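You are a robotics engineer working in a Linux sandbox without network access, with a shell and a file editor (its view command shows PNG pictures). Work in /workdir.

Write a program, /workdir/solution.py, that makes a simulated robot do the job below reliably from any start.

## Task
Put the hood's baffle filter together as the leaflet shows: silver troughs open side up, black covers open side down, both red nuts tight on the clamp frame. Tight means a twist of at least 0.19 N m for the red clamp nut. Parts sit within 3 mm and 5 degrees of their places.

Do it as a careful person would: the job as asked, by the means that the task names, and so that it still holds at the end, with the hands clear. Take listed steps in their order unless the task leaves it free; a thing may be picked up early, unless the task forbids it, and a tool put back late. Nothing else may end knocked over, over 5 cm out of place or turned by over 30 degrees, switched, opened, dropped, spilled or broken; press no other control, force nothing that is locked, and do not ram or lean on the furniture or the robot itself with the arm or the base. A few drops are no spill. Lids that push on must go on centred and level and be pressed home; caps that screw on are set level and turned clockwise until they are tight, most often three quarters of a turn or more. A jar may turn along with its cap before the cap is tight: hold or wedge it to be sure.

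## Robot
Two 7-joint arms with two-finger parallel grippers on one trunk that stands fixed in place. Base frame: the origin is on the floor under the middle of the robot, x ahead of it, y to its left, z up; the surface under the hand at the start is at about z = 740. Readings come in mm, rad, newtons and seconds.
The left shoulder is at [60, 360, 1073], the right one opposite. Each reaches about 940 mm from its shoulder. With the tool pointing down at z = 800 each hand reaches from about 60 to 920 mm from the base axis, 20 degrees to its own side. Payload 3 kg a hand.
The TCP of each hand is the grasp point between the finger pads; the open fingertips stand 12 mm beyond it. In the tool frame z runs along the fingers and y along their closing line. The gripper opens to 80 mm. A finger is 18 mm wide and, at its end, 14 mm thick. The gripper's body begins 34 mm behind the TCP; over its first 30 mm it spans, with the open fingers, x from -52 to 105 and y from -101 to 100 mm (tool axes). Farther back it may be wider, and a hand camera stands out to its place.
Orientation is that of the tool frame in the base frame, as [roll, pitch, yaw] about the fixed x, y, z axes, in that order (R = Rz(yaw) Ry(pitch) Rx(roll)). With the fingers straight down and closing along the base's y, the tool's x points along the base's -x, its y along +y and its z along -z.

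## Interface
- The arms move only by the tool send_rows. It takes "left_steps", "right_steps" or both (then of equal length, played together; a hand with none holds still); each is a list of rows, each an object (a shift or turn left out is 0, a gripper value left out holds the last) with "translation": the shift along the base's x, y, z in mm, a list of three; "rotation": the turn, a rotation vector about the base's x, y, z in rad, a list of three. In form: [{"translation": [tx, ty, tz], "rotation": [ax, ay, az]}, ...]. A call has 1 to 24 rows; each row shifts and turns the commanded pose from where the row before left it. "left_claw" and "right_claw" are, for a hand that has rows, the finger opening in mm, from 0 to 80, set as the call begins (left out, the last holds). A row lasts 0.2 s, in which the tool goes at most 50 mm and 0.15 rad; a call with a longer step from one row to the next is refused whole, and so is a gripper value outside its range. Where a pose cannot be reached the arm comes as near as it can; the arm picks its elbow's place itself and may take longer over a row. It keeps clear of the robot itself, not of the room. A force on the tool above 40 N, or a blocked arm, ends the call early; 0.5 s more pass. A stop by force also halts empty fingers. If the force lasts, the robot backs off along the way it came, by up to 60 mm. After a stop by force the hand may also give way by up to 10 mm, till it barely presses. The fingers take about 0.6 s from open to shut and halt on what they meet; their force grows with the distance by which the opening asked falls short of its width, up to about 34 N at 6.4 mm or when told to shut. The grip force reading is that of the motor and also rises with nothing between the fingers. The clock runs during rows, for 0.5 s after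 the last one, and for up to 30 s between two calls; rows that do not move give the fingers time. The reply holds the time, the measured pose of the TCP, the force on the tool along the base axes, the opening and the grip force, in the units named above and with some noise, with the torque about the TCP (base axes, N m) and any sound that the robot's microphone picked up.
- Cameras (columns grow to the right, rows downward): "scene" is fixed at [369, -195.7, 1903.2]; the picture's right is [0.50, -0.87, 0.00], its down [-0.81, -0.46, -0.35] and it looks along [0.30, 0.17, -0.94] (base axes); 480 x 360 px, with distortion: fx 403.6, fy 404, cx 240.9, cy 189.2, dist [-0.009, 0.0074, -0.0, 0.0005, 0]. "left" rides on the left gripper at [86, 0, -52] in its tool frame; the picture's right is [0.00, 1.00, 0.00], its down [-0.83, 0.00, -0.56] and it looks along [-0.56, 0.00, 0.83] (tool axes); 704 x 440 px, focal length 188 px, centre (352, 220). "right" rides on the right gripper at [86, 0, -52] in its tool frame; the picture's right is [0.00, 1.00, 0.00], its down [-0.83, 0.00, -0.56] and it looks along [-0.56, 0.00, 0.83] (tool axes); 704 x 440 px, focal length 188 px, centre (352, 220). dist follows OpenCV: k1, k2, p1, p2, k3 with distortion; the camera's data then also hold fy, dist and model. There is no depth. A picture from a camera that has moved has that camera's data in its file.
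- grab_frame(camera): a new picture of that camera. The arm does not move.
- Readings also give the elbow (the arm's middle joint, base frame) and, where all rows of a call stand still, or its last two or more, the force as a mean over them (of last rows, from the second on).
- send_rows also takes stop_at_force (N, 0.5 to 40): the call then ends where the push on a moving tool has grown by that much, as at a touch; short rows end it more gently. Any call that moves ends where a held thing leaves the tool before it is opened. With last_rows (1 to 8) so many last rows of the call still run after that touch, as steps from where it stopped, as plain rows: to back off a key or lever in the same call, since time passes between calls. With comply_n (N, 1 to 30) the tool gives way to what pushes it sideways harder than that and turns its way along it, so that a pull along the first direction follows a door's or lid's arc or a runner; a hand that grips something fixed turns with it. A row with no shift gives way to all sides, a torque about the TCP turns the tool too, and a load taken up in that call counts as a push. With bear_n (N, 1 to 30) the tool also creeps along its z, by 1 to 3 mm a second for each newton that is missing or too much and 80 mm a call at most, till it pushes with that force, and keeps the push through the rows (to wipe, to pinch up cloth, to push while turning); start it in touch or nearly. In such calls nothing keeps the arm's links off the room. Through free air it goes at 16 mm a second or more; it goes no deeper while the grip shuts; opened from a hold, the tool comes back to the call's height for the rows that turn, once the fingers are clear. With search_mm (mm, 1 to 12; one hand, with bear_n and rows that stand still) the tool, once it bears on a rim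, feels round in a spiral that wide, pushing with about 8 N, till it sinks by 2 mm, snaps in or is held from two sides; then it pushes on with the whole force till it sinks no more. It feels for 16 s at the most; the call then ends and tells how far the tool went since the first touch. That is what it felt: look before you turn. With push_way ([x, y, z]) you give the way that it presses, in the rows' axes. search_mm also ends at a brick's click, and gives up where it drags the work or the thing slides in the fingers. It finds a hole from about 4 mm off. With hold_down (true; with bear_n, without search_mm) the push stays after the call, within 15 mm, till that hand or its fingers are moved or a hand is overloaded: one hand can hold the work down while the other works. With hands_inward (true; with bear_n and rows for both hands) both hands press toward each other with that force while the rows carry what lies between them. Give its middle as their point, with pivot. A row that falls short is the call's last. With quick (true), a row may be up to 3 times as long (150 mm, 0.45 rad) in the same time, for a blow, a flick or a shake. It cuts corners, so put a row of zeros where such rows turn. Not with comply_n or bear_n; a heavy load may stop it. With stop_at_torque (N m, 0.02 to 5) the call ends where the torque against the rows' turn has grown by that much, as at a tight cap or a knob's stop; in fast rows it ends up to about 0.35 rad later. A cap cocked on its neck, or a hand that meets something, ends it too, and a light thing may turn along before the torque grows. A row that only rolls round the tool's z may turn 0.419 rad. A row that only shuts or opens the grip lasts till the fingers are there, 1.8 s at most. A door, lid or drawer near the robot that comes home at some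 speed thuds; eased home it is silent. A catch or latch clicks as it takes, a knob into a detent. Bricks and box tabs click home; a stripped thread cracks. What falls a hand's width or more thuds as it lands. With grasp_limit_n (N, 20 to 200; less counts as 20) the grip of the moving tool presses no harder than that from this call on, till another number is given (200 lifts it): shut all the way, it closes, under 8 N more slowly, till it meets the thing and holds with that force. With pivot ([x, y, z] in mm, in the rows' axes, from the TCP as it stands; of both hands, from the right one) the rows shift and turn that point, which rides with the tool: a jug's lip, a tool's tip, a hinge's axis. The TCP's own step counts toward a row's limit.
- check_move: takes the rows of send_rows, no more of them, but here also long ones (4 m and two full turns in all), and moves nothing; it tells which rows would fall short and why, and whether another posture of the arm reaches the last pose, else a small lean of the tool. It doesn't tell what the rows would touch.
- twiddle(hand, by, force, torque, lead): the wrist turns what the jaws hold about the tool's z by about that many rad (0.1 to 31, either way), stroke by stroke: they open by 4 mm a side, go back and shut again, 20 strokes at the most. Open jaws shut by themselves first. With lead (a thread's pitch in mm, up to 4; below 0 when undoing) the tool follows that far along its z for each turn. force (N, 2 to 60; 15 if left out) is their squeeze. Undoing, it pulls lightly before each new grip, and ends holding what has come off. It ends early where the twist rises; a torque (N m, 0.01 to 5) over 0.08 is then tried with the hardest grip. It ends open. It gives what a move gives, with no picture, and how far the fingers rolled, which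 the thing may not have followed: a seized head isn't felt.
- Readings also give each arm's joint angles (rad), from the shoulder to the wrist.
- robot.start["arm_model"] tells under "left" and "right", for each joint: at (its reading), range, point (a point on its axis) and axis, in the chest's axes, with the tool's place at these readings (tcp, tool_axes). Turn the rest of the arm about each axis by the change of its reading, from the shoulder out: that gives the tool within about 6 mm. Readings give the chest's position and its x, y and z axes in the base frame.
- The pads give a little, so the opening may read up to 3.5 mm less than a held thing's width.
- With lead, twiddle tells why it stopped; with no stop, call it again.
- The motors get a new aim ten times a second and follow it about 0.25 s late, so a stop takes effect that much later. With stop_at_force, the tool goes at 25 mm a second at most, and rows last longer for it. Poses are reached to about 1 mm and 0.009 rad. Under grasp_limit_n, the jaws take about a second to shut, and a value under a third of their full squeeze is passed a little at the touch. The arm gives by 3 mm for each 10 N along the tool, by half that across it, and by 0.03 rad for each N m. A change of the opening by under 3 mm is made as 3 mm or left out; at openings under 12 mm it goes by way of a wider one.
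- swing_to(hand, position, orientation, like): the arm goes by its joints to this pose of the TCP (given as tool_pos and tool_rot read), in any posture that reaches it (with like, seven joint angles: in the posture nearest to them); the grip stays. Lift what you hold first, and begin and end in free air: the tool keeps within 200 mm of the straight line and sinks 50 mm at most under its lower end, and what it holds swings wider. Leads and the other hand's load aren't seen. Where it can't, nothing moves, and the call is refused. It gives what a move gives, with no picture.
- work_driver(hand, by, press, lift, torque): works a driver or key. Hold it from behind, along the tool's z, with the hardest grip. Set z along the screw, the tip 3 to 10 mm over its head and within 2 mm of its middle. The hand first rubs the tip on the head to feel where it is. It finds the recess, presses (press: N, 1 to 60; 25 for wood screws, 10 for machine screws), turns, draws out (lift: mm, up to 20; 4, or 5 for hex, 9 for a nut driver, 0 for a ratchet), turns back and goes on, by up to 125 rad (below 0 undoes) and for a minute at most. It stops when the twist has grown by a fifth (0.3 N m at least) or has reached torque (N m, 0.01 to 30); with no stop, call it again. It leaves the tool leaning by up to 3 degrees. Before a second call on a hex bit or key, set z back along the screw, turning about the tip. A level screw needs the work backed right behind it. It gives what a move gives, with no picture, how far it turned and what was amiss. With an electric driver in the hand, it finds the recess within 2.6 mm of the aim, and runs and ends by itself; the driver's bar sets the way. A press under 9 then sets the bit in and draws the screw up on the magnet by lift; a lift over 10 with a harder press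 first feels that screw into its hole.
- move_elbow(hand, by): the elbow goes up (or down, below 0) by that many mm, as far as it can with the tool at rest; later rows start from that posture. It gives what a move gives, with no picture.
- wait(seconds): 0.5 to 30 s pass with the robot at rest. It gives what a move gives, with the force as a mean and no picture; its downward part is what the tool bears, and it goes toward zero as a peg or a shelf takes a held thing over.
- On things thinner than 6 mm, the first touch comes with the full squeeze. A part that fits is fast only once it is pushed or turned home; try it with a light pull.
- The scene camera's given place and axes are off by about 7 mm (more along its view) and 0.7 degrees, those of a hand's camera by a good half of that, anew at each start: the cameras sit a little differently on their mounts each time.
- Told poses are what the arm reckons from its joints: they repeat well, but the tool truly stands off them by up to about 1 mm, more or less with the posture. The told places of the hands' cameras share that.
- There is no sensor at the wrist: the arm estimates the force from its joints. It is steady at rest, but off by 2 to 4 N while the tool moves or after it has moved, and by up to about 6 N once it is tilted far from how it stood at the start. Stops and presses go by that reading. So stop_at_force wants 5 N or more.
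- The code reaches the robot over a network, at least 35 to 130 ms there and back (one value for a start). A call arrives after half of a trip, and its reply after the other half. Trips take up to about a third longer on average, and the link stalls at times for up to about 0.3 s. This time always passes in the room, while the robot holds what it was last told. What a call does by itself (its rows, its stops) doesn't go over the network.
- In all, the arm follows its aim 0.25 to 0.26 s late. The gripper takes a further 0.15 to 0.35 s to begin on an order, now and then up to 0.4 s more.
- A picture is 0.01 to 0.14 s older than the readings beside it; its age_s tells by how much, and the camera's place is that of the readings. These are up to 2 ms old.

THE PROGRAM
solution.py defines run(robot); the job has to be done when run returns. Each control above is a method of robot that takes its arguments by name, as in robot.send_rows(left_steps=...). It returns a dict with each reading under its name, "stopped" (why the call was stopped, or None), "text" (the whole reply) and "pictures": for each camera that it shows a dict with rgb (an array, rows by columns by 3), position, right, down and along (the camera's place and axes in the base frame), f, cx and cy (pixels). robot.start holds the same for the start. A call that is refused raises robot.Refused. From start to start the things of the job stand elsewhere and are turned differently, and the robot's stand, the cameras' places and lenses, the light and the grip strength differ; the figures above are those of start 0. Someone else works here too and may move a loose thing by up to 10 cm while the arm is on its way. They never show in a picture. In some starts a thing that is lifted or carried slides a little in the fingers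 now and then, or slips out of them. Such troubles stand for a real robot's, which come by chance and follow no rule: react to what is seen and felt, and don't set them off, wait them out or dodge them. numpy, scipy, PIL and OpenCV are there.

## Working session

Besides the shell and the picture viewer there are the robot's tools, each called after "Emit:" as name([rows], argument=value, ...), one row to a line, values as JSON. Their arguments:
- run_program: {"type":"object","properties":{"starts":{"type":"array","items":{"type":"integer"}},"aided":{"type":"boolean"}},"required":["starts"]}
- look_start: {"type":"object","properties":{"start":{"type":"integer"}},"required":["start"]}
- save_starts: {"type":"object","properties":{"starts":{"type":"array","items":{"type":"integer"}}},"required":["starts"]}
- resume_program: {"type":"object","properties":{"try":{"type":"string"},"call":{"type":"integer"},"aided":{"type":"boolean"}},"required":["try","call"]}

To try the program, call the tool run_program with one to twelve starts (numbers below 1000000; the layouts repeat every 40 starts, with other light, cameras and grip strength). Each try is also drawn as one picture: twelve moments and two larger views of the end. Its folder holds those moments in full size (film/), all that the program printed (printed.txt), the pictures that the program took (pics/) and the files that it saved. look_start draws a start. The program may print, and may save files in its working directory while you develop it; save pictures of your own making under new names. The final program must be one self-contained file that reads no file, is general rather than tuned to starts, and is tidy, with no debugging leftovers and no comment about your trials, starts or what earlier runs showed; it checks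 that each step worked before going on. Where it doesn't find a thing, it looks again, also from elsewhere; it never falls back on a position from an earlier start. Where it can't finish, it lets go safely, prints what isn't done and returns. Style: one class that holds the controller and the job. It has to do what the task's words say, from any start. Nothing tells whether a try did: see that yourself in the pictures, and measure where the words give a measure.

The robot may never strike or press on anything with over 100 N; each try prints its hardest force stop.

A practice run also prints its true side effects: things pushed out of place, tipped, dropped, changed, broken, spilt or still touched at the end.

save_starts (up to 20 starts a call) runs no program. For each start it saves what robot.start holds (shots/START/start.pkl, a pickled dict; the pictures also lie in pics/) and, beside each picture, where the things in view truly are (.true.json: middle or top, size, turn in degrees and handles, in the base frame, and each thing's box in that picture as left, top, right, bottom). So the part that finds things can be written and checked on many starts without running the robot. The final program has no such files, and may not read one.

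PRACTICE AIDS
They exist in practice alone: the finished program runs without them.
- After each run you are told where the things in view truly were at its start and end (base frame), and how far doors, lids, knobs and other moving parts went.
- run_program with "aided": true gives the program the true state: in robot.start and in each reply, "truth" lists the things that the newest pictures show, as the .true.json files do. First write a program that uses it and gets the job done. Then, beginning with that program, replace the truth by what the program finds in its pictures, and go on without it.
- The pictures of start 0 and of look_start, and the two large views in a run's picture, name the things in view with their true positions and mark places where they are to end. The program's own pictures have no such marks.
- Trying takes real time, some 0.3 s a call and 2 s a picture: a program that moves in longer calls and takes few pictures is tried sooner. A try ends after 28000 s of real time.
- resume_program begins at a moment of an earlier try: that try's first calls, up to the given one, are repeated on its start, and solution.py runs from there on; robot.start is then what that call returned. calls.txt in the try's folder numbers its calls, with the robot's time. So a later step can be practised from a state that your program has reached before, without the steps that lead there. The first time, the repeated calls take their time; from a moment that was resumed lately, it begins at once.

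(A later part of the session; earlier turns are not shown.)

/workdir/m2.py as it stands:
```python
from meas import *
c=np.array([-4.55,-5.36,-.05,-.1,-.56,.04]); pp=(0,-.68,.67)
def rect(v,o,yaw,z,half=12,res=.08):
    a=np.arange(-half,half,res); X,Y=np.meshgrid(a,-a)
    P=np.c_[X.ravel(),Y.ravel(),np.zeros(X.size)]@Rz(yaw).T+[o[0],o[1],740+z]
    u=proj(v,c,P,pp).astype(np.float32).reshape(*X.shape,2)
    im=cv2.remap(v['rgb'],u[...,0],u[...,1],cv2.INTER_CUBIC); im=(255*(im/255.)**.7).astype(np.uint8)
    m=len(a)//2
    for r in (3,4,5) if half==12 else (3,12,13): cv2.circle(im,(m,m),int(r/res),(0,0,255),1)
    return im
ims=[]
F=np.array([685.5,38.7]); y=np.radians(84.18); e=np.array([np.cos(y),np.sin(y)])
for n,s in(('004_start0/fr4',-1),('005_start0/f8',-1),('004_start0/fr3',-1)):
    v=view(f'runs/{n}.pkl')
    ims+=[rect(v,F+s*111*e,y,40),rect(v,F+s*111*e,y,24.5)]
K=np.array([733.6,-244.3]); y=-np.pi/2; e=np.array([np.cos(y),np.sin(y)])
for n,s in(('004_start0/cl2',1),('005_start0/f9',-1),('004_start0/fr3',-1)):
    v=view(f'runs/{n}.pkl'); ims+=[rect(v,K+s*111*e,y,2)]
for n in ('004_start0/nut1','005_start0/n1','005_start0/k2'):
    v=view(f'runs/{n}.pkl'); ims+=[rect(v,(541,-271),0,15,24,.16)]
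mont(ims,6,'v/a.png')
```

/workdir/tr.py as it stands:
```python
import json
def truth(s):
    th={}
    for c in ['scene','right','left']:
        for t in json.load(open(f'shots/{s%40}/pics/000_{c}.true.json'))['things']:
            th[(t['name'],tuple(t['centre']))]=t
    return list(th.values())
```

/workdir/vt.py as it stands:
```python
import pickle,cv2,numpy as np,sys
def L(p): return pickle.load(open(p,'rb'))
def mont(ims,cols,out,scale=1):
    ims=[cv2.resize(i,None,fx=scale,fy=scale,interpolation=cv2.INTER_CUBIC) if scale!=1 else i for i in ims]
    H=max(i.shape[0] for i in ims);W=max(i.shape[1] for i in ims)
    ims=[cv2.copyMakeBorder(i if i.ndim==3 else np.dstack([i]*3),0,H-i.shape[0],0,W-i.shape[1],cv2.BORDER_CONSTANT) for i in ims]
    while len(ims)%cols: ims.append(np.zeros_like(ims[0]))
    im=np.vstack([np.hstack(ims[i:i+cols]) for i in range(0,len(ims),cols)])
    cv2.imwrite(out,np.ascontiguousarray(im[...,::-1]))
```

```bash
cd /workdir; cat > a.py <<'E'
from tr import *
import numpy as np
for s in range(40):
    T=truth(s); g=lambda n:[t for t in T if t['name']==n]
    l=g('baffle filter leaflet'); f=g('filter frame')[0]
    d=lambda t,y:int(np.hypot(t['centre'][0]-60,t['centre'][1]-y))
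    print(s,[(l['centre'][:2],l['size'],l['yaw']) for l in l],'F',f['centre'][:2],f['yaw'],'nuts',[(d(t,-360),d(t,360)) for t in g('red clamp nut')],'n',len(g('silver trough')),len(g('black cover')))
import pickle,glob
for d in sorted(glob.glob('runs/019*')):
    print(d,[(l['centre'][:2],l['size'],l['yaw']) for l in pickle.load(open(d+'/truth.pkl','rb')) if 'leaflet' in l['name']])
E
python a.py | sed 's/\.0//g'
```

```text
0 [] F [686, 39] 84 nuts [(489, 793), (664, 1060)] n 4 3
1 [] F [528, 65] 1 nuts [(467, 756), (654, 1026)] n 4 3
2 [] F [549, 77] 6 nuts [(586, 992), (671, 1020)] n 4 3
3 [] F [754, 149] -169 nuts [(500, 645), (549, 870)] n 4 3
4 [] F [721, 88] 92 nuts [(650, 743), (801, 1126)] n 4 3
5 [] F [632, -70] -12 nuts [(425, 634), (518, 853)] n 4 3
6 [] F [659, -18] -96 nuts [(474, 873), (592, 1049)] n 4 3
7 [] F [698, -14] 102 nuts [(613, 1020), (426, 704)] n 4 3
8 [] F [702, 93] -180 nuts [(420, 801), (469, 840)] n 4 3
9 [([964, -16], [420, 193, 265], -91)] F [707, -22] -88 nuts [(640, 1083), (680, 1086)] n 4 3
10 [] F [630, 25] 0 nuts [(596, 806), (687, 891)] n 4 3
11 [] F [601, -22] 160 nuts [(397, 735), (461, 934)] n 4 3
12 [] F [710, -1] -86 nuts [(559, 679), (432, 763)] n 4 3
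13 [] F [673, 56] 10 nuts [(433, 877), (514, 877)] n 4 3
14 [] F [654, -11] 163 nuts [(791, 1173), (697, 1088)] n 4 3
15 [] F [760, 170] 3 nuts [(814, 789), (761, 1076)] n 4 3
16 [] F [696, 130] -94 nuts [(445, 708), (481, 825)] n 4 3
17 [] F [698, 0] -86 nuts [(560, 1026), (514, 829)] n 4 3
18 [] F [643, 140] 21 nuts [(763, 1009), (584, 842)] n 4 3
19 [] F [655, 39] -85 nuts [(539, 584), (323, 632)] n 4 3
20 [] F [682, 24] -86 nuts [(351, 711), (805, 1114)] n 4 3
21 [] F [758, 73] -98 nuts [(417, 852), (604, 711)] n 4 3
22 [] F [580, 138] 21 nuts [(594, 639), (432, 793)] n 4 3
23 [([1006, -82], [420, 193, 265], -90)] F [735, -58] -168 nuts [(569, 1033), (449, 777)] n 4 3
24 [([957, -85], [420, 193, 265], -91)] F [686, 2] -92 nuts [(621, 1099), (381, 670)] n 4 3
25 [([948, -19], [420, 193, 265], -90)] F [631, -11] 7 nuts [(569, 1028), (517, 865)] n 4 3
26 [([953, 140], [420, 193, 265], -90)] F [526, 145] 2 nuts [(622, 934), (580, 574)] n 4 3
27 [] F [662, 84] -96 nuts [(536, 601), (499, 835)] n 4 3
28 [] F [513, 31] 7 nuts [(500, 854), (517, 698)] n 4 3
29 [] F [752, 81] -91 nuts [(449, 799), (510, 847)] n 4 3
30 [] F [647, 124] -176 nuts [(560, 910), (486, 671)] n 4 3
31 [] F [628, 90] -10 nuts [(642, 838), (771, 1114)] n 4 3
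32 [] F [665, 30] -81 nuts [(372, 677), (462, 946)] n 4 3
33 [] F [689, -83] -3 nuts [(436, 602), (402, 849)] n 4 3
34 [([953, -48], [420, 193, 265], -90)] F [684, -10] -92 nuts [(596, 1047), (653, 1064)] n 4 3
35 [] F [682, 147] 173 nuts [(750, 941), (504, 605)] n 4 3
36 [] F [686, 36] -89 nuts [(596, 935), (699, 1064)] n 4 3
37 [] F [647, -23] -93 nuts [(400, 625), (437, 885)] n 4 3
38 [] F [739, 184] 178 nuts [(574, 539), (542, 868)] n 4 3
39 [] F [736, 97] 89 nuts [(669, 1062), (486, 777)] n 4 3
runs/019_start15 [([1011, 115], [420, 193, 265], -87)]
runs/019_start19 [([966, 49], [420, 193, 265], -89)]
runs/019_start2 [([1010, -7], [420, 193, 265], -92)]
runs/019_start23 [([1006, -82], [420, 193, 265], -90)]
runs/019_start24 [([957, -85], [420, 193, 265], -91)]
runs/019_start26 [([953, 140], [420, 193, 265], -90)]
runs/019_start3 [([1019, 149], [420, 193, 265], -89)]
runs/019_start30 [([942, 202], [420, 193, 265], -90)]
runs/019_start31 []
runs/019_start35 [([943, 239], [420, 193, 265], -88)]
runs/019_start38 [([1003, 181], [420, 193, 265], -89)]
runs/019_start5 [([1018, -64], [420, 193, 265], -90)]
```

```bash
cd /workdir; cat > a.py <<'E'
from vt import *
d=L('runs/019_start30/sl0.pkl'); print({k:v for k,v in d['pic'].items() if k!='rgb'}); print({k:v for k,v in d['st'].items() if k not in('truth','arm_model')}); print(d['st']['arm_model']['left'])
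for s in (5,23,30):
  for n in ('sl0','sl1','sl2','fl0','fl1','fl2','ptrough0','pcover0'):
    try: st=L(f'runs/019_start{s}/{n}.pkl')['st']
    except: continue
    print(s,n,st['left_tool_pos'],round(np.degrees(st['left_tool_rot'][2])%360-180),st['left_joint angles'],st['left_elbow'])
E
python a.py; grep -n "def \|^[a-z]" m2.py | head -30
```

```text
{'position': array([ 342.3,  290.4, 1091.4]), 'right': array([7.0e-04, 1.0e+00, 2.5e-03]), 'down': array([ 0.8251, -0.002 ,  0.565 ]), 'along': array([ 0.565 ,  0.0018, -0.8251]), 'f': 187.5, 'cx': 352.0, 'cy': 220.0, 'age_s': 0.092}
{'stopped': None, 'text': 'taken', 'clock': 2.5, 'left_tool_pos': [429.6, 290.0, 1040.3], 'left_tool_rot': [-3.141, 0.004, -3.142], 'left_contact_force': [1.6, -1.3, -1.7], 'left_wrist_torque': [0.11, 0.13, -0.13], 'left_opening': 19.7, 'left_grip_force': 0.1, 'left_joint angles': [0.079, -0.501, 0.106, 2.653, 0.059, 0.984, 0.14], 'left_elbow': [-19.9, 357.9, 1390.2], 'right_tool_pos': [430.3, -289.5, 1039.8], 'right_tool_rot': [3.138, 0.0, 3.138], 'right_contact_force': [-0.7, -0.1, -0.4], 'right_wrist_torque': [0.12, 0.06, 0.09], 'right_opening': 20.2, 'right_grip_force': 0.0, 'right_joint angles': [0.325, -0.497, -0.134, 2.649, -0.073, 0.986, 0.25], 'right_elbow': [-11.0, -395.9, 1390.0], 'chest position': [-0.3, 0.0, 1073.0], 'chest axes': [[1.0, 0.0, 0.0], [0.0, 1.0, 0.0], [0.0, 0.0, 1.0]], "left joints allow a turn about the tool's z of": [4.712, -2.793], "right joints allow a turn about the tool's z of": [2.793, -4.712], 'taken': ''}
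{'at': [-0.00838, -0.13701, 0.01047, 2.45934, 0.00209, 0.81908, 0.00105], 'range': [[-2.86234, 2.86234], [-1.72788, 1.72788], [-2.86234, 2.86234], [0.10472, 3.03687], [-2.86234, 2.86234], [-0.57596, 3.12414], [-3.64774, 2.07694]], 'point': [[60.0, 360.0, 0.0], [60.0, 360.0, 0.0], [16.8, 359.6, 313.0], [98.6, 359.5, 324.3], [435.5, 359.0, 122.4], [435.5, 359.0, 122.4], [523.5, 359.0, 15.4]], 'axis': [[0.0, 0.0, -1.0], [-0.0083, 1.0, 0.0], [0.1366, 0.0011, -0.9906], [0.0021, 1.0, 0.0014], [-0.7307, 0.0005, 0.6827], [0.0006, 1.0, -0.0001], [-0.0003, 0.0001, 1.0]], 'slides': [False, False, False, False, False, False, False], 'tcp': [523.5, 359.0, -84.6], 'tool_axes': [[-1.0, -0.0004, -0.0003], [-0.0004, 1.0, -0.0001], [0.0003, -0.0001, -1.0]]}
5 sl0 [429.8, 289.9, 1040.0] 0 [0.134, -0.496, 0.051, 2.651, 0.03, 0.986, 0.164] [-18.1, 366.0, 1389.8]
5 sl1 [699.8, 340.8, 1040.2] -70 [0.103, 0.309, -0.08, 1.737, 0.028, 1.105, -1.211] [234.1, 348.8, 1349.0]
5 sl2 [679.7, 230.6, 1040.0] 70 [0.442, 0.291, -0.262, 1.773, 0.084, 1.087, 1.377] [219.9, 308.1, 1352.9]
5 fl0 [631.4, -69.4, 859.5] -117 [0.656, 0.759, -0.016, 1.497, 0.017, 0.887, -1.408] [280.0, 191.7, 1246.1]
5 fl1 [632.2, -69.2, 860.6] -37 [0.857, 0.777, -0.269, 1.496, 0.241, 0.897, -0.134] [259.1, 164.0, 1243.0]
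5 fl2 [631.4, -68.8, 860.4] 43 [1.042, 0.833, -0.51, 1.485, 0.463, 0.944, 1.147] [237.0, 136.9, 1232.0]
5 ptrough0 [680.2, 156.9, 860.2] -102 [0.428, 0.583, -0.12, 1.813, 0.093, 0.747, -1.518] [285.0, 268.0, 1292.0]
5 pcover0 [646.0, 311.3, 859.7] -15 [0.531, 0.471, -0.449, 2.075, 0.323, 0.656, -0.393] [259.1, 285.0, 1321.1]
23 sl0 [429.6, 289.8, 1039.8] 0 [0.094, -0.496, 0.091, 2.649, 0.051, 0.988, 0.145] [-19.0, 360.1, 1389.9]
23 sl1 [699.9, 340.1, 1040.3] -70 [0.061, 0.304, -0.035, 1.744, 0.014, 1.093, -1.203] [233.0, 352.1, 1350.1]
23 sl2 [680.0, 230.6, 1039.7] 70 [0.403, 0.288, -0.216, 1.775, 0.068, 1.084, 1.386] [221.1, 310.9, 1353.0]
23 fl0 [688.0, -29.9, 860.1] -112 [0.555, 0.841, 0.0, 1.347, 0.002, 0.955, -1.4] [306.9, 207.1, 1222.1]
23 fl1 [688.2, -29.1, 860.2] -32 [0.738, 0.86, -0.255, 1.342, 0.237, 0.972, -0.12] [288.9, 178.8, 1218.8]
23 fl2 [687.7, -29.3, 860.3] 48 [0.909, 0.911, -0.497, 1.335, 0.464, 1.009, 1.169] [271.8, 152.2, 1208.9]
23 ptrough0 [658.2, 168.5, 859.7] -66 [0.497, 0.531, -0.197, 1.915, 0.157, 0.712, -0.949] [269.9, 265.0, 1305.0]
23 pcover0 [717.1, 303.3, 860.5] -1 [0.463, 0.649, -0.421, 1.765, 0.353, 0.805, -0.143] [299.8, 278.1, 1279.0]
30 sl0 [429.6, 290.0, 1040.3] 0 [0.079, -0.501, 0.106, 2.653, 0.059, 0.984, 0.14] [-19.9, 357.9, 1390.2]
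30 sl1 [700.5, 341.0, 1039.6] -70 [0.047, 0.311, -0.019, 1.735, 0.009, 1.103, -1.201] [235.0, 352.9, 1348.7]
30 sl2 [680.1, 230.4, 1040.1] 70 [0.391, 0.29, -0.204, 1.772, 0.061, 1.089, 1.386] [221.0, 312.1, 1352.9]
30 fl0 [646.9, 125.0, 860.3] -102 [0.466, 0.531, -0.089, 1.902, 0.068, 0.71, -1.443] [270.0, 262.9, 1303.9]
30 fl1 [646.9, 124.6, 860.6] -22 [0.703, 0.56, -0.34, 1.894, 0.267, 0.733, -0.168] [256.0, 230.2, 1300.0]
30 fl2 [646.7, 124.2, 861.1] 58 [0.948, 0.632, -0.611, 1.88, 0.504, 0.785, 1.079] [238.9, 191.9, 1288.0]
30 ptrough0 [651.0, 345.5, 861.0] -86 [0.237, 0.44, -0.215, 2.066, 0.152, 0.648, -1.581] [266.1, 328.1, 1325.1]
1:from meas import *
2:c=np.array([-4.55,-5.36,-.05,-.1,-.56,.04]); pp=(0,-.68,.67)
3:def rect(v,o,yaw,z,half=12,res=.08):
11:ims=[]
13:for n,s in(('004_start0/fr4',-1),('005_start0/f8',-1),('004_start0/fr3',-1)):
17:for n,s in(('004_start0/cl2',1),('005_start0/f9',-1),('004_start0/fr3',-1)):
19:for n in ('004_start0/nut1','005_start0/n1','005_start0/k2'):
21:mont(ims,6,'v/a.png')
```

```bash
cd /workdir; cat > vis.py <<'E'
import itertools
from types import SimpleNamespace

import cv2
import numpy as np
from scipy.spatial.transform import Rotation

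TABLE = 740.0
SHOULDER = {'left': np.array([60.0, 360.0]), 'right': np.array([60.0, -360.0])}
DOWN = np.diag([-1.0, 1.0, -1.0, 1.0])
COUNT = {'frame': 1, 'clamp': 1, 'nut': 2, 'cover': 3, 'trough': 4}
STUD = 111.0
CELL = 2.0
MAP_X = np.arange(160.0, 1300.0, CELL)
MAP_Y = np.arange(-800.0, 900.0, CELL)


def pose(x=0.0, y=0.0, z=0.0, yaw=0.0, pitch=0.0, roll=0.0):
    """The 4x4 matrix of a place and turn; arrays give a stack of them."""
    x, y, z, yaw, pitch, roll = np.broadcast_arrays(x, y, z, yaw, pitch, roll)
    T = np.zeros(x.shape + (4, 4))
    angles = np.stack([roll, pitch, yaw], -1).reshape(-1, 3)
    T[..., :3, :3] = Rotation.from_euler('xyz', angles).as_matrix().reshape(x.shape + (3, 3))
    T[..., 3] = np.stack([x, y, z, np.ones(x.shape)], -1)
    return T


def nudge(d):
    """A small step [x, y, z, rx, ry, rz] as a pose; turns count in mm at 100 mm."""
    return pose(d[0], d[1], d[2], d[5] / 100, d[4] / 100, d[3] / 100)


def inv(T):
    return np.linalg.inv(T)


def carry(T, points):
    """The points as a pose, or each of a stack of poses, places them."""
    return points @ np.swapaxes(T[..., :3, :3], -1, -2) + T[..., None, :3, 3]


def heading(T):
    return np.arctan2(T[1, 0], T[0, 0])


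def wrap(angle, period=2 * np.pi):
    return (angle + period / 2) % period - period / 2


def mirrored(*boxes):
    """Boxes (x0, x1, y0, y1, z0, z1) with their mirror images in x and y, as corner pairs."""
    found = {(*sorted((sx * b[0], sx * b[1])), *sorted((sy * b[2], sy * b[3])), b[4], b[5])
             for b in boxes for sx in (1, -1) for sy in (1, -1)}
    return np.array(sorted(found), float).reshape(-1, 3, 2).transpose(0, 2, 1)


def corners(box):
    return np.array(list(itertools.product(*box.T)))


def within(boxes, points):
    return ((points[:, None] > boxes[:, 0]) & (points[:, None] < boxes[:, 1])).all(2).any(1)


def shape(boxes, rings=(), plain=True):
    """A solid made of boxes, with points and directions along its edges and rings."""
    points, ways = [], []
    for (lo, hi), axis in itertools.product(boxes if plain else (), range(3)):
        n = int((hi[axis] - lo[axis]) / 3)
        a, b = np.eye(3)[[(axis + 1) % 3, (axis + 2) % 3]]
        for i, j in itertools.product((0, 1), (0, 1)) if n > 1 else ():
            line = lo + (hi - lo) * (i * a + j * b + np.outer((np.arange(n) + 0.5) / n, np.eye(3)[axis]))
            filled = sum(within(boxes, line + s * a + t * b).astype(int) for s in (-.1, .1) for t in (-.1, .1))
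            points += list(line[filled % 2 == 1])
            ways += [np.eye(3)[axis]] * int((filled % 2 == 1).sum())
    for x, z, radius in rings:
        for a in np.linspace(0, 2 * np.pi, int(radius * 5), endpoint=False):
            points.append([x + radius * np.cos(a), radius * np.sin(a), z])
            ways.append([-np.sin(a), np.cos(a), 0])
    points, first = np.unique(np.round(points, 2), axis=0, return_index=True)
    return SimpleNamespace(boxes=boxes, points=points, ways=np.array(ways)[first], size=boxes[:, 1].max(0))


SHAPES = {
    'frame': shape(mirrored((102, 120, -100, 100, 0, 24.5), (-102, 102, 94, 100, 0, 24.5), (-102, 102, 64, 94, 0, 3.5),
                            (-16.2, 16.2, 81, 94, 0, 21.2), (37.8, 70.2, 81, 94, 0, 21.2),
                            (-6, 6, 66.5, 81, 0, 13), (48, 60, 66.5, 81, 0, 13), (109, 113, -2, 2, 24.5, 40))),
    'trough': shape(mirrored((-20, 20, -80, 80, 0, 1.5), (18.5, 20, -80, 80, 0, 14))),
    'cover': shape(mirrored((-20, 20, -93, 93, 12.5, 14), (18.5, 20, -93, 93, 0, 14))),
    'clamp': shape(mirrored((100, 120, -100, 100, 0, 2.5), (-100, 100, 82, 100, 0, 2.5), (-100, 100, -8, 8, 0, 2.5),
                            (-39, 39, -6, 6, 20, 32)), rings=[(-STUD, 2.5, 4), (STUD, 2.5, 4)]),
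    'nut': shape(mirrored((-11, 11, -4.5, 4.5, 0, 15), (-4.5, 4.5, -11, 11, 0, 15), (-8.4, 8.4, -8.4, 8.4, 0, 15)),
                 rings=[(0, 15, 12.2), (0, 15, 2.75), (0, 0, 12.2)], plain=False),
}


def finger_boxes(opening):
    o = opening / 2
    return mirrored((-9, 9, o, o + 14, -8, 12), (-10, 10, o + 2, o + 20, -18, -8), (-11, 11, o + 8, o + 26, -36, -18))


class Job:
    def __init__(self):
        self.mount = {hand: np.eye(4) for hand in SHOULDER}
        self.mat_green = {}

    def make_view(self, hand, picture, tool, opening):
        told = pose(*picture['position'])
        u, _, v = np.linalg.svd(np.array([picture['right'], picture['down'], picture['along']]).T)
        told[:3, :3] = u @ v
        rgb = picture['rgb'].astype(np.float32)
        log = np.log(cv2.GaussianBlur(rgb, (0, 0), 0.8) + 8)
        root = cv2.GaussianBlur(np.sqrt(rgb / 255), (0, 0), 0.6)
        grey = root.mean(2, keepdims=True)
        view = SimpleNamespace(hand=hand, told=told, tool=tool, f=picture['f'], centre=np.array([picture['cx'], picture['cy']]),
                               tone=grey + 3 * (root - grey), green=log[..., 1] - (log[..., 0] + log[..., 2]) / 2,
                               red=log[..., 0] - log[..., 1], light=log.mean(2), gaps=None, rgb=picture['rgb'])
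        own = np.zeros(rgb.shape[:2], np.uint8)
        for box in finger_boxes(opening):
            cv2.fillConvexPoly(own, cv2.convexHull(self.project(view, carry(tool, corners(box)))[0].round().astype(np.int32)), 1)
        own[400:] = 1
        view.clear = 1 - cv2.dilate(own, np.ones((9, 9) if hand in self.mat_green else (25, 25), np.uint8))
        return view

    def camera(self, view):
        return view.told @ self.mount[view.hand]

    def project(self, view, points, camera=None):
        """Pixels and depths of points."""
        camera = self.camera(view) if camera is None else camera
        local = (points - camera[:3, 3]) @ camera[:3, :3]
        depth = np.maximum(local[..., 2], 1e-3)
        return np.clip(local[..., :2] / depth[..., None] * view.f + view.centre, -9999, 9999), depth

    @staticmethod
    def read(image, pixels, how=cv2.INTER_LINEAR):
        """The image at the pixels (a 2-D array of them), and zero outside it."""
        return cv2.remap(image, pixels.astype(np.float32), None, how)

    def top_map(self, views):
        """The table from above: where it is not bare mat, where it is red, how light it is."""
        X, Y = np.meshgrid(MAP_X, MAP_Y, indexing='ij')
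        grid = np.dstack([X, Y, np.full(X.shape, TABLE + 8)])
        middle = (abs(X - 620) < 280) & (abs(Y) < 430)
        total, sums = np.zeros(X.shape), np.zeros((3,) + X.shape)
        for view in views:
            pixels, depth = self.project(view, grid)
            ray = grid - self.camera(view)[:3, 3]
            far = np.linalg.norm(ray, axis=2)
            seen = (self.read(view.clear, pixels, cv2.INTER_NEAREST) > 0) & (-ray[..., 2] > 0.35 * far)
            green, light = self.read(view.green, pixels), self.read(view.light, pixels)
            level = self.mat_green.setdefault(view.hand, np.percentile(green[seen & middle], 60))
            weight = seen * (ray[..., 2] / far) ** 4 * (300 / far) ** 2
            total += weight
            sums += weight * np.array([np.clip((level - green - 0.025) / 0.05, 0, 1),
                                       np.clip(self.read(view.red, pixels) / 0.3 - 0.7, 0, 1),
                                       light - np.median(light[seen & middle])])
        taken, red, light = (sums / (total + 1e-9)).astype(np.float32)
        return SimpleNamespace(seen=total > 0, taken=taken, red=red, light=light)
E
cat > off.py <<'E'
from vt import *
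import numpy as np
from scipy.spatial.transform import Rotation
def tool_of(st,h):
    T=np.eye(4); T[:3,:3]=Rotation.from_euler('xyz',st[h+'_tool_rot']).as_matrix(); T[:3,3]=st[h+'_tool_pos']; return T
def load(j,p,h):
    d=L(p); return j.make_view(h,d['pic'],tool_of(d['st'],h),d['st'][h+'_opening'])
STARTS=(2,3,5,15,19,23,24,26,30,31,35,38)
H={'l':'left','r':'right'}
E
cat > a.py <<'E'
from off import *; from vis import *
ims=[]
for s in STARTS[:6]:
    j=Job(); V=[load(j,f'runs/019_start{s}/s{h}{k}.pkl',H[h]) for k in range(3) for h in 'lr']
    m=j.top_map(V); print(s,j.mat_green)
    im=np.dstack([m.taken*200+m.red*55,m.taken*200*(1-m.red),np.clip(128+m.light*80,0,255)*m.taken]); im[~m.seen]=(0,0,128)
    ims.append(im.astype(np.uint8)[::-1,::-1])
mont(ims,2,'v/a.png',1)
E
time python a.py
```

```text
2 {'left': np.float32(0.124443896), 'right': np.float32(0.12557921)}
3 {'left': np.float32(0.1120667), 'right': np.float32(0.10460409)}
5 {'left': np.float32(0.13078326), 'right': np.float32(0.1376719)}
15 {'left': np.float32(0.13200487), 'right': np.float32(0.15093781)}
19 {'left': np.float32(0.14993301), 'right': np.float32(0.13837813)}
23 {'left': np.float32(0.13480036), 'right': np.float32(0.13496576)}
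real	0m4.945s
user	0m4.937s
sys	0m0.312s
```

View /workdir/v/a.png

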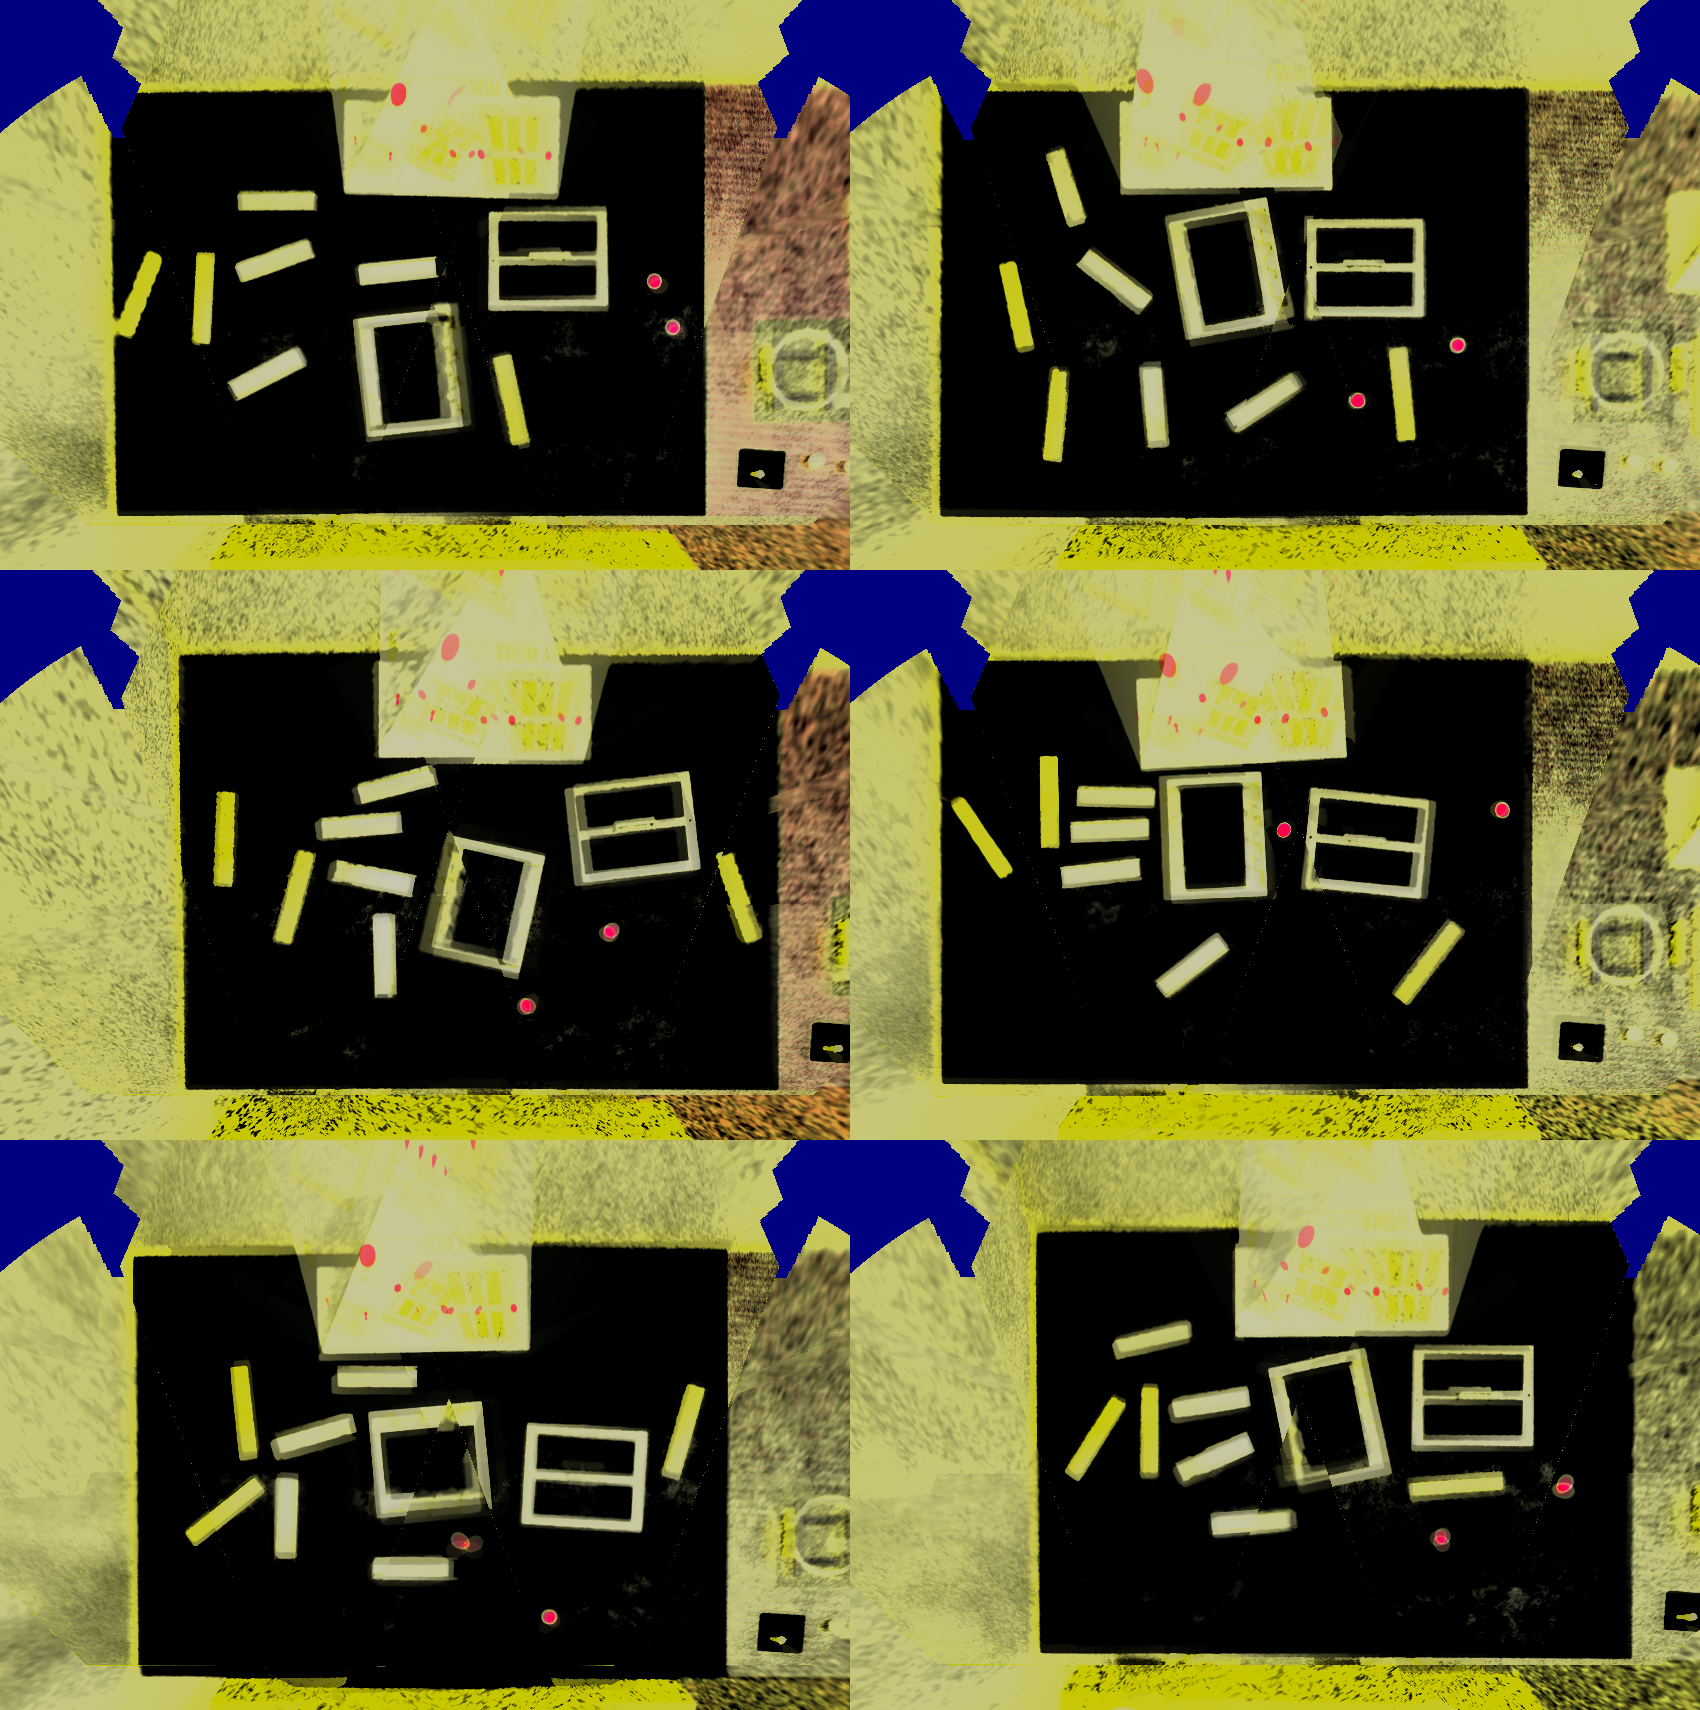

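```bash
cd /workdir; sed -i 's/^CELL = 2.0/CELL = 3.0/' vis.py; cat >> vis.py <<'E'

    @staticmethod
    def footprint(boxes, T, origin, size):
        """The cells that boxes cover, in a map of that size whose first cell lies at origin."""
        mask = np.zeros(size, np.uint8)
        for box in boxes:
            cells = (carry(T, corners(box))[:, :2] - origin) / CELL
            cv2.fillConvexPoly(mask, cv2.convexHull((cells[:, ::-1] * 16).round().astype(np.int32)), 1, shift=4)
        return mask

    def spot(self, image, allowed, boxes, yaws):
        """Score and pose of the outline that stands out best from its surroundings in the map."""
        half = int(np.hypot(*abs(boxes[:, :, :2]).max((0, 1))) / CELL) + 8
        best = (-1.0, None)
        for yaw in yaws:
            inner = self.footprint(boxes, pose(yaw=yaw), -half * CELL, (2 * half + 1,) * 2)
            away = cv2.distanceTransform(1 - inner, cv2.DIST_L2, 3) * CELL
            outer = (away > 4) & (away < 17)
            score = cv2.filter2D(image, -1, (inner / inner.sum() - outer / outer.sum()).astype(np.float32)) * allowed
            i, j = np.unravel_index(score.argmax(), score.shape)
            if score[i, j] > best[0]:
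                best = (score[i, j], pose(MAP_X[i], MAP_Y[j], TABLE, yaw))
        return best

    def cells(self, T, half_x, half_y):
        box = np.array([[-half_x, -half_y, 0], [half_x, half_y, 1]])
        return self.footprint([box], T, [MAP_X[0], MAP_Y[0]], (len(MAP_X), len(MAP_Y))) > 0

    def read_map(self, top):
        """The mat's borders, the leaflet and the parts, from the map."""
        bare = (top.taken < 0.5) & top.seen
        along = bare[(MAP_X > 330) & (MAP_X < 1000)].mean(0) > 0.25
        across = bare[:, (MAP_Y > -450) & (MAP_Y < 500)].mean(1) > 0.25
        right, left = MAP_Y[longest_run(along)]
        near, back = MAP_X[longest_run(across)]
        self.mat = SimpleNamespace(left=left, right=right, near=near, back=back)
        on_mat = np.outer((MAP_X > near + 6) & (MAP_X < back - 6), (MAP_Y > right + 6) & (MAP_Y < left - 6))
        image = top.taken * on_mat
        score, self.leaflet = self.spot(image, on_mat, mirrored((-96, 96, -210, 210, 0, 1)), np.radians(np.arange(-12, 13)))
        out = [('leaflet', score, self.leaflet)]
        free = on_mat & ~self.cells(self.leaflet @ pose(100), 200, 218)
        half_turn = np.radians(np.arange(0, 180, 3))
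        for kind in ('frame', 'clamp'):
            score, T = self.spot(image * free, free, SHAPES[kind].boxes, half_turn)
            out.append((kind, score, T))
            free &= ~self.cells(T, 126, 106)
        for _ in range(3):
            score, T = self.spot(top.red * free, free, SHAPES['nut'].boxes, [0])
            out.append(('nut', score, T))
            if _<2: free &= ~self.cells(T, 19, 19)
        for _ in range(8):
            score, T = self.spot(image * free, free, mirrored((-20, 20, -86, 86, 0, 1)), half_turn)
            light = np.median(top.light[self.cells(T, 14, 70)])
            ends = (image * free)[self.cells(T, 14, 110)].mean() * 220
            out.append(('channel %.2f %.0f'%(light,ends), score, T))
            free &= ~self.cells(T, 24, 95)
        return out


def longest_run(flags):
    """First and last index of the longest run of true flags."""
    steps = np.diff(np.r_[0, flags, 0].astype(int))
    first, after = np.flatnonzero(steps > 0), np.flatnonzero(steps < 0)
    k = (after - first).argmax()
    return [first[k], after[k] - 1]
E
cat > a.py <<'E'
from off import *; from vis import *
from tr import truth
for s in STARTS:
    j=Job(); V=[load(j,f'runs/019_start{s}/s{h}{k}.pkl',H[h]) for k in range(3) for h in 'lr']
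    m=j.top_map(V); out=j.read_map(m); T=L(f'runs/019_start{s}/truth.pkl')+truth(s); print(s,vars(j.mat))
    r=[]
    for k,sc,P in out:
        t=min(T,key=lambda t:np.linalg.norm(P[:2,3]-t['centre'][:2])); d=P[:2,3]-t['centre'][:2]
        r.append('%s %.2f [%s %d,%d %d]'%(k.replace('channel',''),sc,t['name'][:3],*d,np.degrees(wrap(heading(P)-np.radians(t['yaw']),np.pi/2))))
    print('  ',' | '.join(r))
E
time python a.py | sed 's/np.float64//g'
```

```text
2 {'left': (673.0), 'right': (-512.0), 'near': (268.0), 'back': (1117.0)}
   leaflet 0.76 [baf -1,2 2] | frame 0.68 [fil 4,2 0] | clamp 0.75 [cla -3,-3 0] | nut 0.69 [red 6,0 -23] | nut 0.55 [red 3,-3 -5] | nut 0.00 [red -3,-33 -23] |  0.34 155 0.86 [sil 1,2 1] |  0.38 154 0.85 [sil 4,-7 0] |  -1.15 174 0.84 [bla -8,-2 0] |  0.06 154 0.84 [sil -1,0 -1] |  -0.75 178 0.84 [bla -1,-2 0] |  -0.96 179 0.84 [bla -1,-3 0] |  -0.16 150 0.75 [sil -1,-4 2] |  -0.17 31 0.14 [baf 14,-232 -4]
3 {'left': (718.0), 'right': (-458.0), 'near': (265.0), 'back': (1120.0)}
   leaflet 0.88 [baf -7,-4 0] | frame 0.74 [fil 6,-4 -2] | clamp 0.80 [cla -2,-2 0] | nut 0.83 [red 2,-1 -36] | nut 0.70 [red -1,0 24] | nut 0.03 [baf -4,-232 0] |  0.23 160 0.86 [sil 2,-1 1] |  -0.96 179 0.83 [bla -3,-4 -1] |  -0.71 185 0.83 [bla 1,-2 0] |  0.24 157 0.81 [sil -2,-7 0] |  -1.22 175 0.81 [bla 1,-8 0] |  0.11 155 0.80 [sil -5,-5 2] |  -0.33 151 0.80 [sil -13,-4 0] |  -0.28 39 0.19 [sil 101,-91 3]
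5 {'left': (538.0), 'right': (-662.0), 'near': (262.0), 'back': (1132.0)}
   leaflet 0.72 [baf 6,-7 0] | frame 0.68 [fil -1,2 0] | clamp 0.69 [cla -3,-4 0] | nut 0.71 [red -5,-1 40] | nut 0.67 [red -3,-1 15] | nut 0.03 [bla 184,-78 -18] |  0.25 161 0.89 [sil 4,0 2] |  0.45 160 0.88 [sil 1,-2 0] |  0.50 162 0.88 [sil -3,-6 1] |  -0.74 185 0.83 [bla -3,-1 0] |  0.14 156 0.82 [sil 4,5 1] |  -1.37 180 0.81 [bla 1,3 0] |  -0.97 171 0.79 [bla -5,-3 -4] |  -0.05 64 0.23 [baf -102,-73 9]
15 {'left': (715.0), 'right': (-464.0), 'near': (262.0), 'back': (1123.0)}
   leaflet 0.76 [baf 1,-6 0] | frame 0.81 [fil 6,2 0] | clamp 0.79 [cla -1,3 0] | nut 0.90 [red 2,3 -14] | nut 0.76 [red 0,-2 26] | nut 0.01 [baf 46,-249 -3] |  0.36 157 0.83 [sil 1,2 1] |  0.28 154 0.83 [sil 1,-11 -1] |  -1.15 175 0.83 [bla -2,-4 1] |  0.06 154 0.83 [sil -1,-5 1] |  -0.71 182 0.80 [bla -2,1 -1] |  -0.13 151 0.79 [sil -2,-10 -2] |  -1.22 163 0.73 [bla 1,-5 4] |  -0.20 56 0.25 [sil 190,-22 18]
19 {'left': (625.0), 'right': (-557.0), 'near': (202.0), 'back': (1084.0)}
   leaflet 0.84 [baf 10,3 0] | frame 0.63 [cla 3,3 0] | clamp 0.37 [fil 9,-2 1] | nut 0.64 [red -1,5 38] | nut 0.37 [red 5,12 20] | nut 0.17 [red -1,-18 20] |  0.36 159 0.85 [sil -1,-4 0] |  -0.61 176 0.83 [bla -5,-4 0] |  -0.54 185 0.82 [bla 5,-1 1] |  -1.27 179 0.79 [bla -4,-1 0] |  0.30 146 0.76 [sil -1,-2 1] |  0.16 156 0.75 [sil -2,-2 5] |  0.07 151 0.74 [sil 6,2 2] |  -0.29 99 0.36 [bla -341,77 -44]
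23 {'left': (523.0), 'right': (-671.0), 'near': (265.0), 'back': (1123.0)}
   leaflet 0.71 [baf 6,-1 2] | frame 0.67 [fil 7,-1 0] | clamp 0.75 [cla 3,-3 0] | nut 0.62 [red 0,-13 -10] | nut 0.59 [red 0,-4 11] | nut 0.02 [red -30,-7 11] |  0.21 159 0.82 [sil 5,1 -2] |  0.35 155 0.80 [sil 2,4 0] |  -1.10 175 0.79 [bla -3,-6 1] |  0.23 158 0.78 [sil 2,1 2] |  -0.99 170 0.78 [bla -3,-4 -2] |  -0.35 177 0.74 [bla -1,-3 2] |  -0.18 143 0.72 [sil -3,3 2] |  -0.16 57 0.27 [baf 24,-238 -5]
24 {'left': (577.0), 'right': (-611.0), 'near': (220.0), 'back': (1075.0)}
   leaflet 0.65 [baf 7,2 2] | frame 0.76 [fil 2,2 0] | clamp 0.72 [cla -3,-2 2] | nut 0.91 [red 2,-6 29] | nut 0.72 [red 1,-4 43] | nut 0.01 [red 2,21 29] |  0.11 155 0.85 [sil 2,-4 0] |  0.27 154 0.85 [sil 9,-3 0] |  -1.21 178 0.84 [bla 1,-5 1] |  0.37 161 0.84 [sil 2,-5 -1] |  -0.78 181 0.83 [bla 2,-4 0] |  -0.55 174 0.80 [bla 3,-2 -2] |  -0.17 142 0.72 [sil -4,0 0] |  -0.15 54 0.27 [baf 22,-241 0]
26 {'left': (727.0), 'right': (-458.0), 'near': (217.0), 'back': (1072.0)}
   leaflet 0.58 [baf -10,-1 0] | frame 0.70 [fil -3,0 -2] | clamp 0.71 [cla -4,-1 0] | nut 0.74 [red 0,0 41] | nut 0.66 [red -1,2 -36] | nut 0.02 [red 2,23 -36] |  0.30 156 0.86 [sil -2,1 -1] |  0.35 160 0.84 [sil -1,0 -2] |  -0.72 179 0.82 [bla 4,-1 0] |  -1.12 179 0.78 [bla 3,3 0] |  0.26 155 0.76 [sil 0,3 0] |  -0.22 145 0.76 [sil -8,4 0] |  -1.17 165 0.74 [bla -4,2 0] |  -0.24 44 0.21 [sil 133,-23 -8]
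30 {'left': (715.0), 'right': (-464.0), 'near': (211.0), 'back': (1072.0)}
   leaflet 0.55 [baf -2,-6 0] | frame 0.64 [fil 8,0 -1] | clamp 0.72 [cla -6,2 1] | nut 0.76 [red -5,3 -41] | nut 0.61 [red -4,-1 -29] | nut 0.02 [red 1,-24 -41] |  -1.16 170 0.83 [bla 2,-6 0] |  0.20 158 0.81 [sil -3,-1 0] |  -0.95 165 0.80 [bla 1,-3 0] |  -0.83 178 0.79 [bla -7,-3 0] |  0.19 151 0.78 [sil 0,-8 0] |  -0.02 149 0.77 [sil -1,-2 0] |  0.43 156 0.75 [sil -1,-4 2] |  -0.41 106 0.40 [sil -261,227 -32]
31 {'left': (679.0), 'right': (-509.0), 'near': (313.0), 'back': (1180.0)}
   leaflet 0.89 [sil 148,-198 -3] | frame 0.58 [cla 0,0 0] | clamp 0.29 [fil 6,-14 3] | nut 0.84 [red 0,0 28] | nut 0.69 [red 2,1 24] | nut 0.00 [cla 282,24 4] |  0.04 155 0.83 [sil 3,-8 -1] |  -1.17 182 0.83 [bla 7,-3 -2] |  0.26 155 0.81 [sil 2,-3 1] |  0.41 159 0.81 [sil 1,-3 0] |  -1.06 186 0.80 [bla 1,-2 0] |  -0.60 178 0.80 [bla 4,-4 0] |  -0.10 153 0.78 [sil 7,0 -1] |  -0.18 38 0.23 [sil 16,-117 23]
35 {'left': (727.0), 'right': (-464.0), 'near': (214.0), 'back': (1063.0)}
   leaflet 0.63 [baf 12,5 -2] | frame 0.67 [fil 6,-5 -2] | clamp 0.61 [cla -7,-5 2] | nut 0.75 [red -6,-5 13] | nut 0.64 [red -5,4 36] | nut 0.03 [baf -15,-223 -2] |  -0.07 159 0.87 [sil 4,-1 -2] |  -1.13 176 0.86 [bla 2,0 -1] |  0.22 157 0.85 [sil -1,-2 -1] |  0.31 162 0.84 [sil 0,-1 0] |  0.21 161 0.82 [sil -4,3 0] |  -1.12 172 0.82 [bla 2,-3 -3] |  -0.65 178 0.75 [bla -3,0 0] |  -0.04 78 0.36 [baf 27,-238 -4]
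38 {'left': (775.0), 'right': (-413.0), 'near': (265.0), 'back': (1123.0)}
   leaflet 0.57 [baf 0,0 0] | frame 0.82 [fil 3,-3 0] | clamp 0.74 [cla -2,-2 0] | nut 0.74 [red 2,1 -13] | nut 0.60 [red 3,0 -24] | nut 0.01 [red -4,22 -13] |  0.18 159 0.88 [sil 0,0 0] |  0.29 157 0.87 [sil -1,-2 1] |  -0.71 183 0.86 [bla 3,-2 0] |  0.28 159 0.86 [sil 0,0 0] |  -0.10 157 0.83 [sil 0,-2 1] |  -1.09 180 0.79 [bla 0,0 1] |  -1.21 170 0.76 [bla -4,2 4] |  -0.14 43 0.21 [baf 27,-237 1]
real	1m20.396s
user	1m20.599s
sys	0m0.111s
```

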